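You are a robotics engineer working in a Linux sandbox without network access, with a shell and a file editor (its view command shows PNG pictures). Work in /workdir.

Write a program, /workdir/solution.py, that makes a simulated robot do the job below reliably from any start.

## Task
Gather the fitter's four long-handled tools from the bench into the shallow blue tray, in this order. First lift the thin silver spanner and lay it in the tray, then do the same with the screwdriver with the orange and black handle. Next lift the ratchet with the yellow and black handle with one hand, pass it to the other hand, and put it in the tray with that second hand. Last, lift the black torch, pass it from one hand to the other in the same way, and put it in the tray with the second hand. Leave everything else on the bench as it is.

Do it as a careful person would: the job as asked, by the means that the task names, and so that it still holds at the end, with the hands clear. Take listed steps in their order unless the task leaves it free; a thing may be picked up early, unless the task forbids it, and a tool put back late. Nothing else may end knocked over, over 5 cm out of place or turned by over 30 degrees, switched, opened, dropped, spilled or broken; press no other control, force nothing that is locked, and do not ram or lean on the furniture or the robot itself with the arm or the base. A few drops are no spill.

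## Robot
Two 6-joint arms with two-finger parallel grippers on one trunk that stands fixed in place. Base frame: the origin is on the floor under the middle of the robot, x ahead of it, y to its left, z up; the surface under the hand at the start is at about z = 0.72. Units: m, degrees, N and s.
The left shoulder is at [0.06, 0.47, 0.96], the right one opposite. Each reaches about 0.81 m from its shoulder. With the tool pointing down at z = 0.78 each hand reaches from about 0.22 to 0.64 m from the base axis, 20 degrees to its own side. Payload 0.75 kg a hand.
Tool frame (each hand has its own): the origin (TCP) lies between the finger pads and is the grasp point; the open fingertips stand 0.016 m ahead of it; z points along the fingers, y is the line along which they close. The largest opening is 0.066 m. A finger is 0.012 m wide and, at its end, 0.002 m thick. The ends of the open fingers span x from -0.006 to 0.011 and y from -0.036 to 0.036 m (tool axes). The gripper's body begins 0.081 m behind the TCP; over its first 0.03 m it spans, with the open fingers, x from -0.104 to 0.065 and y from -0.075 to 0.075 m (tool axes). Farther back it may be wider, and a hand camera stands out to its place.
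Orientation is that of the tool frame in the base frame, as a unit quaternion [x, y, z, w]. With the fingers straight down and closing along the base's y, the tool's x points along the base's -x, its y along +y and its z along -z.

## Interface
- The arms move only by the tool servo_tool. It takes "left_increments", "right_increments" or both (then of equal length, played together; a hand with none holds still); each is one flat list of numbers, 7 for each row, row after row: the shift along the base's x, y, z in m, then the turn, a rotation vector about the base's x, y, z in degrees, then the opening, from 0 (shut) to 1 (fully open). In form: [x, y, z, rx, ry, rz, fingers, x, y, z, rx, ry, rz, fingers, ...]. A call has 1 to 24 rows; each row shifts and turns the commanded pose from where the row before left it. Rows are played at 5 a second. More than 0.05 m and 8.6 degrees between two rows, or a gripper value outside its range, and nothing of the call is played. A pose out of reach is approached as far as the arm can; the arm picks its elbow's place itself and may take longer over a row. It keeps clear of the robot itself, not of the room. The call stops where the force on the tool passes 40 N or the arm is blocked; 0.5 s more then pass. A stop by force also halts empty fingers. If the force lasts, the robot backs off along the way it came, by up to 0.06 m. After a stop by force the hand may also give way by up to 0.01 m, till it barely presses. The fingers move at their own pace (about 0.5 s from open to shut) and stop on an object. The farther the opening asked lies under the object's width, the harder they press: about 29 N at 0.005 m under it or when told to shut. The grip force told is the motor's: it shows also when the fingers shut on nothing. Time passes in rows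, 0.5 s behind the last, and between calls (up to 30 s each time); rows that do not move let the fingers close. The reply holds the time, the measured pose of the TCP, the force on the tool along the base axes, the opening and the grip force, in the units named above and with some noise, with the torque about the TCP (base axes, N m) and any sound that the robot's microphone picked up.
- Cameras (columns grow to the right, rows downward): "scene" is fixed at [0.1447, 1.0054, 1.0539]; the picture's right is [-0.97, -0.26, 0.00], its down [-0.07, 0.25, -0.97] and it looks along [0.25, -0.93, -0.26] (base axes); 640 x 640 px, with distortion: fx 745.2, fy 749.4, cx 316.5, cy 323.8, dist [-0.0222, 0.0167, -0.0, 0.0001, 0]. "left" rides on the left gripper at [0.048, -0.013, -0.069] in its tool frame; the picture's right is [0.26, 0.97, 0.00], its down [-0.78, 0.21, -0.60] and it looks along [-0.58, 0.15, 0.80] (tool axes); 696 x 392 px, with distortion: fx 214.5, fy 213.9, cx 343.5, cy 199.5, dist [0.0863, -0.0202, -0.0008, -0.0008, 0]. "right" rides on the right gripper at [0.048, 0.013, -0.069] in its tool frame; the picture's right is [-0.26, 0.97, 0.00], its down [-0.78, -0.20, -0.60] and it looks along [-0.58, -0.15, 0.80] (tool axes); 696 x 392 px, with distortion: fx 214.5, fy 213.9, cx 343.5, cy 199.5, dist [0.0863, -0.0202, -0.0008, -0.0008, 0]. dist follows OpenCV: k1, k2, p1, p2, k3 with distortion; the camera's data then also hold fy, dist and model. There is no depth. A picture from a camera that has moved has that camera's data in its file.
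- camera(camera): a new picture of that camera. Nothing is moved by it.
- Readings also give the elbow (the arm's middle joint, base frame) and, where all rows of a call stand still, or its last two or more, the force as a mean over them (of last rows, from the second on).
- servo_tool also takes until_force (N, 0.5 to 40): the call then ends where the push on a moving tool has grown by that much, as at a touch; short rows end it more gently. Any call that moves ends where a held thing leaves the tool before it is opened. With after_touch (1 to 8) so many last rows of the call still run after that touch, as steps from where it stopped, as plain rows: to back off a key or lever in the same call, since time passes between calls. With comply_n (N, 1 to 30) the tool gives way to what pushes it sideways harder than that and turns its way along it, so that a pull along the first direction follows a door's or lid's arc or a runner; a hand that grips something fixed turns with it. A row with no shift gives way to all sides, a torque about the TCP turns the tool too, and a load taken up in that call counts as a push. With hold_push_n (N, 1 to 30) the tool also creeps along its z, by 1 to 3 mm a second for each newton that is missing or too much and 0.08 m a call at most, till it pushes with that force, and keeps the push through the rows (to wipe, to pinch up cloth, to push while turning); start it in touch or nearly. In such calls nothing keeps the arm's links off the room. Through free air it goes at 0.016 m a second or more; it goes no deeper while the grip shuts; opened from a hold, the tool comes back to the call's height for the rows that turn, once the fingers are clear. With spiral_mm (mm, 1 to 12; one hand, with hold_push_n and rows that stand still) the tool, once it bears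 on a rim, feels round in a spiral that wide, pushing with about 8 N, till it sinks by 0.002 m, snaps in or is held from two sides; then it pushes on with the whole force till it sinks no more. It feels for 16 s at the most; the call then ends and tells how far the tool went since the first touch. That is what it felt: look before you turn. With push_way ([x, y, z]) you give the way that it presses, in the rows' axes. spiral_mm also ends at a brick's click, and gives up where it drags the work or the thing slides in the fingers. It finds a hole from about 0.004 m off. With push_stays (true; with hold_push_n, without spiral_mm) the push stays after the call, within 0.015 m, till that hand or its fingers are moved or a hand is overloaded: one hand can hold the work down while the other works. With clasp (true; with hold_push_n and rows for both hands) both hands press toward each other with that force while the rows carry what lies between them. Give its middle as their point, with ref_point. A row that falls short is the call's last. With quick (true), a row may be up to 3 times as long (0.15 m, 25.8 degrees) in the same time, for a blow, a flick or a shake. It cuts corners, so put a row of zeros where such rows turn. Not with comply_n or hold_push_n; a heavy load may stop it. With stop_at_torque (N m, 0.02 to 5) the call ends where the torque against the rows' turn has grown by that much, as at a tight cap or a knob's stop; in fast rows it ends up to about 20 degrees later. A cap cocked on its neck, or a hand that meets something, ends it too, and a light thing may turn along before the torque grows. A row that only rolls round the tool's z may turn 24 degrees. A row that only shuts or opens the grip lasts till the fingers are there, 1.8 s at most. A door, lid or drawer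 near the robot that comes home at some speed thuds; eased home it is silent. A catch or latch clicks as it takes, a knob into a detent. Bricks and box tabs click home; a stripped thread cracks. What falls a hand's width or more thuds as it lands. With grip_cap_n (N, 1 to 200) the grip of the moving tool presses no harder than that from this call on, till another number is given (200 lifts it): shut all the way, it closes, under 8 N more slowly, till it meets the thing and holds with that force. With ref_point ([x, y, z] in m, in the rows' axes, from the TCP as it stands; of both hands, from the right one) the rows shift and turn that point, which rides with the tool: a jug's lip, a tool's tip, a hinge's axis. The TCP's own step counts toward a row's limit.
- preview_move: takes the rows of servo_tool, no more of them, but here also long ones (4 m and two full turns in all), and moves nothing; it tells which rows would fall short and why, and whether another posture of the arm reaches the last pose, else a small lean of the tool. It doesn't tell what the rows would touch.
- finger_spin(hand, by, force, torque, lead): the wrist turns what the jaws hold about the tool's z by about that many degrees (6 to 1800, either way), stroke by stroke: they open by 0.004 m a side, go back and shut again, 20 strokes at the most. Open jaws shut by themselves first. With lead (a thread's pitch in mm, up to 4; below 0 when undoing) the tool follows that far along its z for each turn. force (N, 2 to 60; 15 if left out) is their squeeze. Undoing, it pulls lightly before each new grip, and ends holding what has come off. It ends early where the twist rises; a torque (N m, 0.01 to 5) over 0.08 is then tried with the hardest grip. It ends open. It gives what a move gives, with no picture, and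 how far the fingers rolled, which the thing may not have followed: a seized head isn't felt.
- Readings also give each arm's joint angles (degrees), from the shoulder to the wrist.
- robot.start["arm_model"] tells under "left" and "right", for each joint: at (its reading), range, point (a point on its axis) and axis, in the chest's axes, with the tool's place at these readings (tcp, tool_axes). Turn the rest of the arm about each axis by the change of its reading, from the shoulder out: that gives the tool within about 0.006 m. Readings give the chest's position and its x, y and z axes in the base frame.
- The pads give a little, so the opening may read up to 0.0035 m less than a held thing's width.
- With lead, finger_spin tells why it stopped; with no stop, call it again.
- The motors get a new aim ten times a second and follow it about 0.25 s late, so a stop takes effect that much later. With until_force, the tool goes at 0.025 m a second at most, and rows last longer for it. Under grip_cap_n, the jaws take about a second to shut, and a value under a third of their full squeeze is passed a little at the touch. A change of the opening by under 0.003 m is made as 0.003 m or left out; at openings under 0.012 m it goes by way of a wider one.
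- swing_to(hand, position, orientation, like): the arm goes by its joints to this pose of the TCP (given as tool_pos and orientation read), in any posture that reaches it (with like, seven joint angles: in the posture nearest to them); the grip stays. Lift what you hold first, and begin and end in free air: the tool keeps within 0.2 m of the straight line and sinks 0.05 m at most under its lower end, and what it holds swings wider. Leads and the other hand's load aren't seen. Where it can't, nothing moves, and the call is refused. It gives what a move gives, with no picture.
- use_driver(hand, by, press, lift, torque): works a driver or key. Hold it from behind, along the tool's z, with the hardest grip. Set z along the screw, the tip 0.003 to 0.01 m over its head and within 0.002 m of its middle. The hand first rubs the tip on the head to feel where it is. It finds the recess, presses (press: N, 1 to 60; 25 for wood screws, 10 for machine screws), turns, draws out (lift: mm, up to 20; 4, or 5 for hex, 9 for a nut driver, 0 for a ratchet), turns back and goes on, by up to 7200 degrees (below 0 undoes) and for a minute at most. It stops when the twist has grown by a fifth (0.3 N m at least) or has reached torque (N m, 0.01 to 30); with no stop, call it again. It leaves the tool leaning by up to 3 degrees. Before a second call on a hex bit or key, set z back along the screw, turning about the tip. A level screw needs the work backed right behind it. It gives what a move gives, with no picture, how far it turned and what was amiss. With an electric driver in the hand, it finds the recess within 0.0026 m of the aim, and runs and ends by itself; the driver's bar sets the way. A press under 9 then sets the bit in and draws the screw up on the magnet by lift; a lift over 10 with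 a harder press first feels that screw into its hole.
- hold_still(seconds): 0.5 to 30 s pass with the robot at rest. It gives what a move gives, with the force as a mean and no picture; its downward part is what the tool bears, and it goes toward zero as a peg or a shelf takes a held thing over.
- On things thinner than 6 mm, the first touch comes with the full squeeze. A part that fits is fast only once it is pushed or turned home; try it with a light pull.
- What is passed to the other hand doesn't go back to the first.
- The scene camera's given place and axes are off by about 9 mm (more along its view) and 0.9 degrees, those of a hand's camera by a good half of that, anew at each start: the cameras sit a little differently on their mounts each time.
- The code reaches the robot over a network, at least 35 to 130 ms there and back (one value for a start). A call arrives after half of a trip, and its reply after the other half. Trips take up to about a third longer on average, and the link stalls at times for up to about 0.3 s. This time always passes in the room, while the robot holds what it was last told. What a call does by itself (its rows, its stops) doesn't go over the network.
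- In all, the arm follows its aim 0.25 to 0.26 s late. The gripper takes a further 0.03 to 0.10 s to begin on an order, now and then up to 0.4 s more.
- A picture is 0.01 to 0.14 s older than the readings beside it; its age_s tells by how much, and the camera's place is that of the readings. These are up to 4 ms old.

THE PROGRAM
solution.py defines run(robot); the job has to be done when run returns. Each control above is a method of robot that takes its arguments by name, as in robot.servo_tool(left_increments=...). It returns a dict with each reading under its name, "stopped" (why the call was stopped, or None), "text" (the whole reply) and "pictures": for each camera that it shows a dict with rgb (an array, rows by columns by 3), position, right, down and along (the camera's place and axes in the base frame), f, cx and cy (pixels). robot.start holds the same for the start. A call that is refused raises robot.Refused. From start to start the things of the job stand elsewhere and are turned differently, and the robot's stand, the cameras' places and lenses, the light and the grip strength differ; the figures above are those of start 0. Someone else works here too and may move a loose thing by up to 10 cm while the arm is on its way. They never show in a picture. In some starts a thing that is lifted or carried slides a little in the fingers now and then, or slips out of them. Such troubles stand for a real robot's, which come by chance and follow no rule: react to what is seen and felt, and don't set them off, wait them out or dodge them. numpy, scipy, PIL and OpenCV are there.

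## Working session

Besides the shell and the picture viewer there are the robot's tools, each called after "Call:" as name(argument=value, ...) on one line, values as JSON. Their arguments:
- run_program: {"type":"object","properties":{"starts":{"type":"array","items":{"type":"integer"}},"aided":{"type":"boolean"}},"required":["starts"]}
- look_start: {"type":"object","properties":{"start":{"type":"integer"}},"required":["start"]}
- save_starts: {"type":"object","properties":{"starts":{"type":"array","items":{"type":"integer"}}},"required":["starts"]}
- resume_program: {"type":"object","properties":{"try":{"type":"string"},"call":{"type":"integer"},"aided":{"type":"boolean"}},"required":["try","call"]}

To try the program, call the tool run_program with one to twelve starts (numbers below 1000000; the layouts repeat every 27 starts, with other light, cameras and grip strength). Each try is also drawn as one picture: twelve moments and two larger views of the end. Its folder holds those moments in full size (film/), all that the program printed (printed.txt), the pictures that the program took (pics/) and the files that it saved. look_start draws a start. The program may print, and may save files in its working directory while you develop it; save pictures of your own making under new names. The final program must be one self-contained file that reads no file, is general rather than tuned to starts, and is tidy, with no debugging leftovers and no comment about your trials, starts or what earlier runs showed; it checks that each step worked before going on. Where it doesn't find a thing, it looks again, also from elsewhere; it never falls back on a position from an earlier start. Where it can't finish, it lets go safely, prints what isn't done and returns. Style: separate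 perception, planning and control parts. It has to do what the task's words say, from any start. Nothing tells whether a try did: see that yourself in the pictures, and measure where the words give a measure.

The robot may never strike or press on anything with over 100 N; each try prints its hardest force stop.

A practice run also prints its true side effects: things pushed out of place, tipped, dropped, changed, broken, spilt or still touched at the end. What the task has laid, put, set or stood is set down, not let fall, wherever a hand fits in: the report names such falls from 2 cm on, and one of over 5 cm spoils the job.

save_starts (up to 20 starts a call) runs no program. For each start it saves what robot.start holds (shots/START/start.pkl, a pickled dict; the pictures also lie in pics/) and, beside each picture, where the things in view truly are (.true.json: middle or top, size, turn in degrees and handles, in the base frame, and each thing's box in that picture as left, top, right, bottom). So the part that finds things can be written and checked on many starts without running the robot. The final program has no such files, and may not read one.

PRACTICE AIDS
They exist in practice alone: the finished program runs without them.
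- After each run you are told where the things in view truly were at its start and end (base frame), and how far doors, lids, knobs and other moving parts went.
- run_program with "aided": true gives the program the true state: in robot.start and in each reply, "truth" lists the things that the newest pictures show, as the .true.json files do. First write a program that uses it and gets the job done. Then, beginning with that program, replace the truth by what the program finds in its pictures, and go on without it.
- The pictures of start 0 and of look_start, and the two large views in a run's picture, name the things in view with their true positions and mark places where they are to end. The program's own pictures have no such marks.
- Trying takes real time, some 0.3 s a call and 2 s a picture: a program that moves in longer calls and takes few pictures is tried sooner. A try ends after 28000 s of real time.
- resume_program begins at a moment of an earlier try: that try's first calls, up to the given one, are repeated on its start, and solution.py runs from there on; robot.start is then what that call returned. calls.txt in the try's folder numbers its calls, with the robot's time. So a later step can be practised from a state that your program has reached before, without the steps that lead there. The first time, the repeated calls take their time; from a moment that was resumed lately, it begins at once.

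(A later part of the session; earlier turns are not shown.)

Call:
run_program(starts=[236,237,238,239,240,241], aided=false)

```text
start 236: the program ran to its end; ended at 358 s after 184 calls; force stops 0; side effects: none; picture: runs/048_start236/film.png
truly, at the start (base frame, m): spanner middle [0.492, -0.35, 0.724], turned 121.0 degrees; work tray top [0.444, 0.014, 0.722], turned -179.0 degrees; cross screwdriver middle [0.413, 0.329, 0.735], turned 122.0 degrees; ratchet middle [0.41, 0.135, 0.736], turned 1.0 degrees; work tray middle [0.444, 0.014, 0.731], turned -179.0 degrees; torch middle [0.55, 0.416, 0.742], turned -102.0 degrees; cleaner spray bottle trigger middle [0.604, -0.272, 0.9], turned to -0.0 degrees (shut 0.0, open 20.0); rubber stamp middle [0.63, 0.351, 0.759], turned -80.0 degrees; metal sleeve middle [0.66, 0.231, 0.755], turned -90.0 degrees; grooved bush middle [0.7, 0.16, 0.756], turned -90.0 degrees; cleaner spray bottle middle [0.62, -0.299, 0.832], turned -60.0 degrees; red-taped reject bush middle [0.68, 0.04, 0.756], turned -90.0 degrees
truly, at the end (base frame, m): spanner middle [0.424, 0.004, 0.728], turned -179.0 degrees; work tray top [0.444, 0.015, 0.722], turned -180.0 degrees; cross screwdriver middle [0.445, 0.056, 0.739], turned -5.0 degrees; ratchet middle [0.451, 0.028, 0.736], turned -178.0 degrees; work tray middle [0.444, 0.015, 0.731], turned -180.0 degrees; torch middle [0.422, -0.023, 0.74], turned 3.0 degrees; cleaner spray bottle trigger middle [0.604, -0.272, 0.9], turned to -0.0 degrees (shut 0.0, open 20.0); oil bottle cap middle [0.63, -0.469, 0.897], turned -90.0 degrees; cleaner spray bottle middle [0.62, -0.299, 0.832], turned -60.0 degrees; way oil bottle middle [0.63, -0.469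, 0.811], turned -90.0 degrees; rubber stamp middle [0.63, 0.351, 0.759], turned -80.0 degrees
truly, parts that move: cleaner spray bottle trigger turns from 0 (shut) to 20 (open) degrees: -0 at the start, -0 to -0 on the way, -0 at the end; press lever turns from 0 (shut) to 58 (open) degrees: -0 at the start, -0 to -0 on the way, -0 at the end; left bench drawer slides from 0 (shut) to 340 (open) mm: 0 at the start, 0 to 0 on the way, 0 at the end; right bench drawer slides from 0 (shut) to 340 (open) mm: 0 at the start, 0 to 0 on the way, 0 at the end; gauge plunger slides from 0 (shut) to 14 (open) mm: -0 at the start, -0 to -0 on the way, -0 at the end; parts scale tare button slides from 0 (shut) to 2 (open) mm: -0 at the start, -0 to -0 on the way, -0 at the end
All four lie in the tray.

start 237: the program ran to its end; ended at 382 s after 194 calls; force stops 0; side effects: none; picture: runs/048_start237/film.png
truly, at the start (base frame, m): spanner middle [0.452, -0.457, 0.724], turned 111.0 degrees; work tray top [0.356, -0.125, 0.722], turned -161.0 degrees; cross screwdriver middle [0.346, 0.296, 0.735], turned -1.0 degrees; ratchet middle [0.325, 0.089, 0.736], turned -6.0 degrees; work tray middle [0.356, -0.125, 0.731], turned -161.0 degrees; torch middle [0.348, 0.415, 0.742], turned -18.0 degrees; cleaner spray bottle trigger middle [0.582, -0.283, 0.9], turned to -0.0 degrees (shut 0.0, open 20.0); cleaner spray bottle middle [0.598, -0.31, 0.832], turned -60.0 degrees; metal sleeve middle [0.638, 0.22, 0.755], turned -90.0 degrees; grooved bush middle [0.65, 0.11, 0.756], turned -90.0 degrees; rubber stamp middle [0.608, 0.34, 0.759], turned -80.0 degrees; red-taped reject bush middle [0.63, -0.01, 0.756], turned -90.0 degrees; right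 bench drawer middle [0.395, -0.207, 0.594], slid to 0.0 (shut 0.0, open 0.34); oil bottle cap middle [0.608, -0.48, 0.897], turned -90.0 degrees; left bench drawer middle [0.395, 0.387, 0.594], slid to 0.0 (shut 0.0, open 0.34); way oil bottle middle [0.608, -0.48, 0.811], turned -90.0 degrees
truly, at the end (base frame, m): spanner middle [0.367, -0.091, 0.728], turned -157.0 degrees; work tray top [0.357, -0.125, 0.722], turned -161.0 degrees; cross screwdriver middle [0.35, -0.125, 0.732], turned -162.0 degrees; ratchet middle [0.327, -0.076, 0.736], turned -162.0 degrees; work tray middle [0.357, -0.125, 0.731], turned -161.0 degrees; torch middle [0.349, -0.169, 0.739], turned -157.0 degrees; cleaner spray bottle trigger middle [0.582, -0.283, 0.9], turned to -0.0 degrees (shut 0.0, open 20.0); oil bottle cap middle [0.608, -0.48, 0.897], turned -90.0 degrees; cleaner spray bottle middle [0.598, -0.31, 0.832], turned -60.0 degrees; way oil bottle middle [0.608, -0.48, 0.811], turned -90.0 degrees; left bench drawer middle [0.395, 0.387, 0.594], slid to 0.0 (shut 0.0, open 0.34); rubber stamp middle [0.608, 0.34, 0.759], turned -80.0 degrees
truly, parts that move: cleaner spray bottle trigger turns from 0 (shut) to 20 (open) degrees: -0 at the start, -0 to -0 on the way, -0 at the end; right bench drawer slides from 0 (shut) to 340 (open) mm: 0 at the start, 0 to 0 on the way, 0 at the end; left bench drawer slides from 0 (shut) to 340 (open) mm: 0 at the start, 0 to 0 on the way, 0 at the end; gauge plunger slides from 0 (shut) to 14 (open) mm: -0 at the start, -0 to -0 on the way, -0 at the end; press lever turns from 0 (shut) to 58 (open) degrees: -0 at the start, -0 to -0 on the way, -0 at the end; press ram slides from 0 (shut) to 19 (open) mm: 0 at the start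, 0 to 0 on the way, 0 at the end; parts scale tare button slides from 0 (shut) to 2 (open) mm: -0 at the start, -0 to -0 on the way, -0 at the end
All four lie in the tray.

start 238: the program ran to its end; ended at 399 s after 209 calls; force stops 0; side effects: none; picture: runs/048_start238/film.png
truly, at the start (base frame, m): spanner middle [0.306, -0.404, 0.724], turned -28.0 degrees; work tray top [0.295, -0.057, 0.722], turned 175.0 degrees; cross screwdriver middle [0.246, 0.242, 0.735], turned 78.0 degrees; ratchet middle [0.425, 0.156, 0.736], turned 90.0 degrees; work tray middle [0.295, -0.057, 0.731], turned 175.0 degrees; torch middle [0.286, 0.462, 0.742], turned 128.0 degrees; rubber stamp middle [0.53, 0.29, 0.759], turned -80.0 degrees; metal sleeve middle [0.56, 0.17, 0.755], turned -90.0 degrees; grooved bush middle [0.6, 0.11, 0.756], turned -90.0 degrees; cleaner spray bottle trigger middle [0.504, -0.333, 0.9], turned to -0.0 degrees (shut 0.0, open 20.0); red-taped reject bush middle [0.58, -0.01, 0.756], turned -90.0 degrees; cleaner spray bottle middle [0.52, -0.36, 0.832], turned -60.0 degrees; white wiper cloth middle [0.772, 0.278, 0.723], its own corners [[0.65, 0.38, 0.725], [0.668, 0.163, 0.723], [0.887, 0.18, 0.724], [0.87, 0.397, 0.723]], 100% lying open
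truly, at the end (base frame, m): spanner middle [0.275, -0.064, 0.728], turned -4.0 degrees; work tray top [0.296, -0.052, 0.722], turned 175.0 degrees; cross screwdriver middle [0.306, -0.042, 0.739], turned -8.0 degrees; ratchet middle [0.305, -0.004, 0.736], turned 174.0 degrees; work tray middle [0.296, -0.052, 0.731], turned 175.0 degrees; torch middle [0.321, -0.092, 0.739], turned 175.0 degrees; cleaner spray bottle trigger middle [0.504, -0.333, 0.9], turned to -0.0 degrees (shut 0.0, open 20.0); oil bottle cap middle [0.53, -0.53, 0.897], turned -90.0 degrees; cleaner spray bottle middle [0.52, -0.36, 0.832], turned -60.0 degrees; way oil bottle middle [0.53, -0.53, 0.811], turned -90.0 degrees; rubber stamp middle [0.53, 0.29, 0.759], turned -80.0 degrees; metal sleeve middle [0.56, 0.17, 0.755], turned -90.0 degrees
truly, parts that move: cleaner spray bottle trigger turns from 0 (shut) to 20 (open) degrees: -0 at the start, -0 to -0 on the way, -0 at the end; gauge plunger slides from 0 (shut) to 14 (open) mm: -0 at the start, -0 to -0 on the way, -0 at the end; parts scale tare button slides from 0 (shut) to 2 (open) mm: -0 at the start, -0 to -0 on the way, -0 at the end; press ram slides from 0 (shut) to 19 (open) mm: 0 at the start, 0 to 0 on the way, 0 at the end; press lever turns from 0 (shut) to 58 (open) degrees: -0 at the start, -0 to -0 on the way, -0 at the end
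The screwdriver: it has been moved.
The ratchet: stopped in row 5 (left hand): the held thing left the tool.
All four lie in the tray.

start 239: the program ran to its end; ended at 373 s after 197 calls; force stops 0; side effects: none; picture: runs/048_start239/film.png
truly, at the start (base frame, m): spanner middle [0.34, -0.486, 0.724], turned -102.0 degrees; work tray top [0.396, -0.168, 0.722], turned 26.0 degrees; cross screwdriver middle [0.36, 0.238, 0.735], turned 164.0 degrees; ratchet middle [0.381, 0.039, 0.736], turned 156.0 degrees; work tray middle [0.396, -0.168, 0.731], turned 26.0 degrees; torch middle [0.442, 0.449, 0.742], turned -29.0 degrees; cleaner spray bottle trigger middle [0.507, -0.333, 0.9], turned to -0.0 degrees (shut 0.0, open 20.0); metal sleeve middle [0.562, 0.17, 0.755], turned -90.0 degrees; rubber stamp middle [0.532, 0.29, 0.759], turned -80.0 degrees; cleaner spray bottle middle [0.523, -0.36, 0.832], turned -60.0 degrees; red-taped reject bush middle [0.63, -0.06, 0.756], turned -90.0 degrees; grooved bush middle [0.65, 0.06, 0.756], turned -90.0 degrees; oil bottle cap middle [0.532, -0.53, 0.897], turned -90.0 degrees; way oil bottle middle [0.532, -0.53, 0.811], turned -90.0 degrees; parts scale tare button middle [0.754, -0.115, 0.739], slid to -0.0 (shut 0.0, open 0.002)
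truly, at the end (base frame, m): spanner middle [0.404, -0.132, 0.728], turned 26.0 degrees; work tray top [0.395, -0.164, 0.722], turned 26.0 degrees; cross screwdriver middle [0.384, -0.177, 0.732], turned 24.0 degrees; ratchet middle [0.363, -0.118, 0.736], turned 27.0 degrees; work tray middle [0.395, -0.164, 0.731], turned 26.0 degrees; torch middle [0.434, -0.185, 0.739], turned 32.0 degrees; cleaner spray bottle trigger middle [0.507, -0.333, 0.9], turned to -0.0 degrees (shut 0.0, open 20.0); oil bottle cap middle [0.532, -0.53, 0.897], turned -90.0 degrees; cleaner spray bottle middle [0.523, -0.36, 0.832], turned -60.0 degrees; way oil bottle middle [0.532, -0.53, 0.811], turned -90.0 degrees; rubber stamp middle [0.532, 0.29, 0.759], turned -80.0 degrees; right bench drawer middle [0.395, -0.257, 0.594], slid to 0.0 (shut 0.0, open 0.34)
truly, parts that move: cleaner spray bottle trigger turns from 0 (shut) to 20 (open) degrees: -0 at the start, -0 to -0 on the way, -0 at the end; parts scale tare button slides from 0 (shut) to 2 (open) mm: -0 at the start, -0 to -0 on the way, -0 at the end; gauge plunger slides from 0 (shut) to 14 (open) mm: -0 at the start, -0 to -0 on the way, -0 at the end; press ram slides from 0 (shut) to 19 (open) mm: 0 at the start, 0 to 0 on the way, 0 at the end; press lever turns from 0 (shut) to 58 (open) degrees: -0 at the start, -0 to -0 on the way, -0 at the end; left bench drawer slides from 0 (shut) to 340 (open) mm: 0 at the start, 0 to 0 on the way, 0 at the end; right bench drawer slides from 0 (shut) to 340 (open) mm: 0 at the start, 0 to 0 on the way, 0 at the end
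All four lie in the tray.

start 240: the program ran to its end; ended at 358 s after 191 calls; force stops 0; side effects: none; picture: runs/048_start240/film.png
truly, at the start (base frame, m): spanner middle [0.307, -0.188, 0.724], turned 102.0 degrees; work tray top [0.466, 0.122, 0.722], turned 135.0 degrees; cross screwdriver middle [0.502, 0.375, 0.735], turned 168.0 degrees; ratchet middle [0.549, 0.299, 0.736], turned -179.0 degrees; work tray middle [0.466, 0.122, 0.731], turned 135.0 degrees; torch middle [0.354, 0.582, 0.742], turned 171.0 degrees; cleaner spray bottle trigger middle [0.604, -0.129, 0.9], turned to -0.0 degrees (shut 0.0, open 20.0); cleaner spray bottle middle [0.62, -0.156, 0.832], turned -60.0 degrees; rubber stamp middle [0.63, 0.494, 0.759], turned -80.0 degrees; red-taped reject bush middle [0.68, 0.04, 0.756], turned -90.0 degrees; metal sleeve middle [0.66, 0.374, 0.755], turned -90.0 degrees; oil bottle cap middle [0.63, -0.326, 0.897], turned -90.0 degrees; left bench drawer middle [0.445, 0.437, 0.594], slid to 0.0 (shut 0.0, open 0.34)
truly, at the end (base frame, m): spanner middle [0.433, 0.113, 0.728], turned -46.0 degrees; work tray top [0.46, 0.113, 0.722], turned 134.0 degrees; cross screwdriver middle [0.494, 0.143, 0.739], turned -47.0 degrees; ratchet middle [0.44, 0.071, 0.737], turned -45.0 degrees; work tray middle [0.46, 0.113, 0.731], turned 134.0 degrees; torch middle [0.491, 0.104, 0.74], turned 144.0 degrees; oil bottle cap middle [0.63, -0.326, 0.897], turned -90.0 degrees; way oil bottle middle [0.63, -0.326, 0.811], turned -90.0 degrees; cleaner spray bottle trigger middle [0.604, -0.129, 0.9], turned to -0.0 degrees (shut 0.0, open 20.0)
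truly, parts that move: cleaner spray bottle trigger turns from 0 (shut) to 20 (open) degrees: -0 at the start, -0 to -0 on the way, -0 at the end; left bench drawer slides from 0 (shut) to 340 (open) mm: 0 at the start, 0 to 0 on the way, 0 at the end; press lever turns from 0 (shut) to 58 (open) degrees: -0 at the start, -0 to -0 on the way, -0 at the end; right bench drawer slides from 0 (shut) to 340 (open) mm: 0 at the start, 0 to 0 on the way, 0 at the end; gauge plunger slides from 0 (shut) to 14 (open) mm: -0 at the start, -0 to -0 on the way, -0 at the end; parts scale tare button slides from 0 (shut) to 2 (open) mm: -0 at the start, -0 to -0 on the way, -0 at the end
The screwdriver: it has been moved.
All four lie in the tray.

start 241: the program ran to its end; ended at 353 s after 183 calls; force stops 0; side effects: none; picture: runs/048_start241/film.png
truly, at the start (base frame, m): spanner middle [0.405, -0.268, 0.724], turned -25.0 degrees; work tray top [0.33, 0.085, 0.722], turned 116.0 degrees; cross screwdriver middle [0.307, 0.391, 0.735], turned 89.0 degrees; ratchet middle [0.517, 0.304, 0.736], turned -6.0 degrees; work tray middle [0.33, 0.085, 0.731], turned 116.0 degrees; torch middle [0.443, 0.628, 0.742], turned -50.0 degrees; cleaner spray bottle trigger middle [0.554, -0.11, 0.9], turned to -0.0 degrees (shut 0.0, open 20.0); cleaner spray bottle middle [0.57, -0.137, 0.832], turned -60.0 degrees; metal sleeve middle [0.61, 0.394, 0.755], turned -90.0 degrees; rubber stamp middle [0.58, 0.514, 0.759], turned -80.0 degrees; red-taped reject bush middle [0.63, -0.01, 0.756], turned -90.0 degrees; grooved bush middle [0.65, 0.11, 0.756], turned -90.0 degrees; oil bottle cap middle [0.58, -0.306, 0.897], turned -90.0 degrees
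truly, at the end (base frame, m): spanner middle [0.325, 0.058, 0.728], turned -62.0 degrees; work tray top [0.33, 0.082, 0.722], turned 115.0 degrees; cross screwdriver middle [0.333, 0.093, 0.739], turned -66.0 degrees; ratchet middle [0.378, 0.097, 0.737], turned -64.0 degrees; work tray middle [0.33, 0.082, 0.731], turned 115.0 degrees; torch middle [0.28, 0.086, 0.739], turned 116.0 degrees; oil bottle cap middle [0.58, -0.306, 0.897], turned -90.0 degrees; way oil bottle middle [0.58, -0.306, 0.811], turned -90.0 degrees; rubber stamp middle [0.58, 0.514, 0.759], turned -80.0 degrees; metal sleeve middle [0.61, 0.394, 0.755], turned -90.0 degrees; cleaner spray bottle trigger middle [0.554, -0.11, 0.9], turned to -0.0 degrees (shut 0.0, open 20.0); cleaner spray bottle middle [0.57, -0.137, 0.832], turned -60.0 degrees
truly, parts that move: cleaner spray bottle trigger turns from 0 (shut) to 20 (open) degrees: -0 at the start, -0 to -0 on the way, -0 at the end; gauge plunger slides from 0 (shut) to 14 (open) mm: -0 at the start, -0 to -0 on the way, -0 at the end; press ram slides from 0 (shut) to 19 (open) mm: 0 at the start, 0 to 0 on the way, 0 at the end; press lever turns from 0 (shut) to 58 (open) degrees: -0 at the start, -0 to -0 on the way, -0 at the end; left bench drawer slides from 0 (shut) to 340 (open) mm: 0 at the start, 0 to 0 on the way, 0 at the end; right bench drawer slides from 0 (shut) to 340 (open) mm: 0 at the start, 0 to 0 on the way, 0 at the end; parts scale tare button slides from 0 (shut) to 2 (open) mm: -0 at the start, -0 to -0 on the way, -0 at the end
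All four lie in the tray.
```

```bash
cd /workdir && cmp solution.py dev/solution_v4.py && echo same && python3 -m py_compile solution.py && wc -l solution.py && grep -n -E "open\(|pickle|truth|imwrite|np\.save|np\.load" solution.py
```

```text
same
2296 solution.py
```

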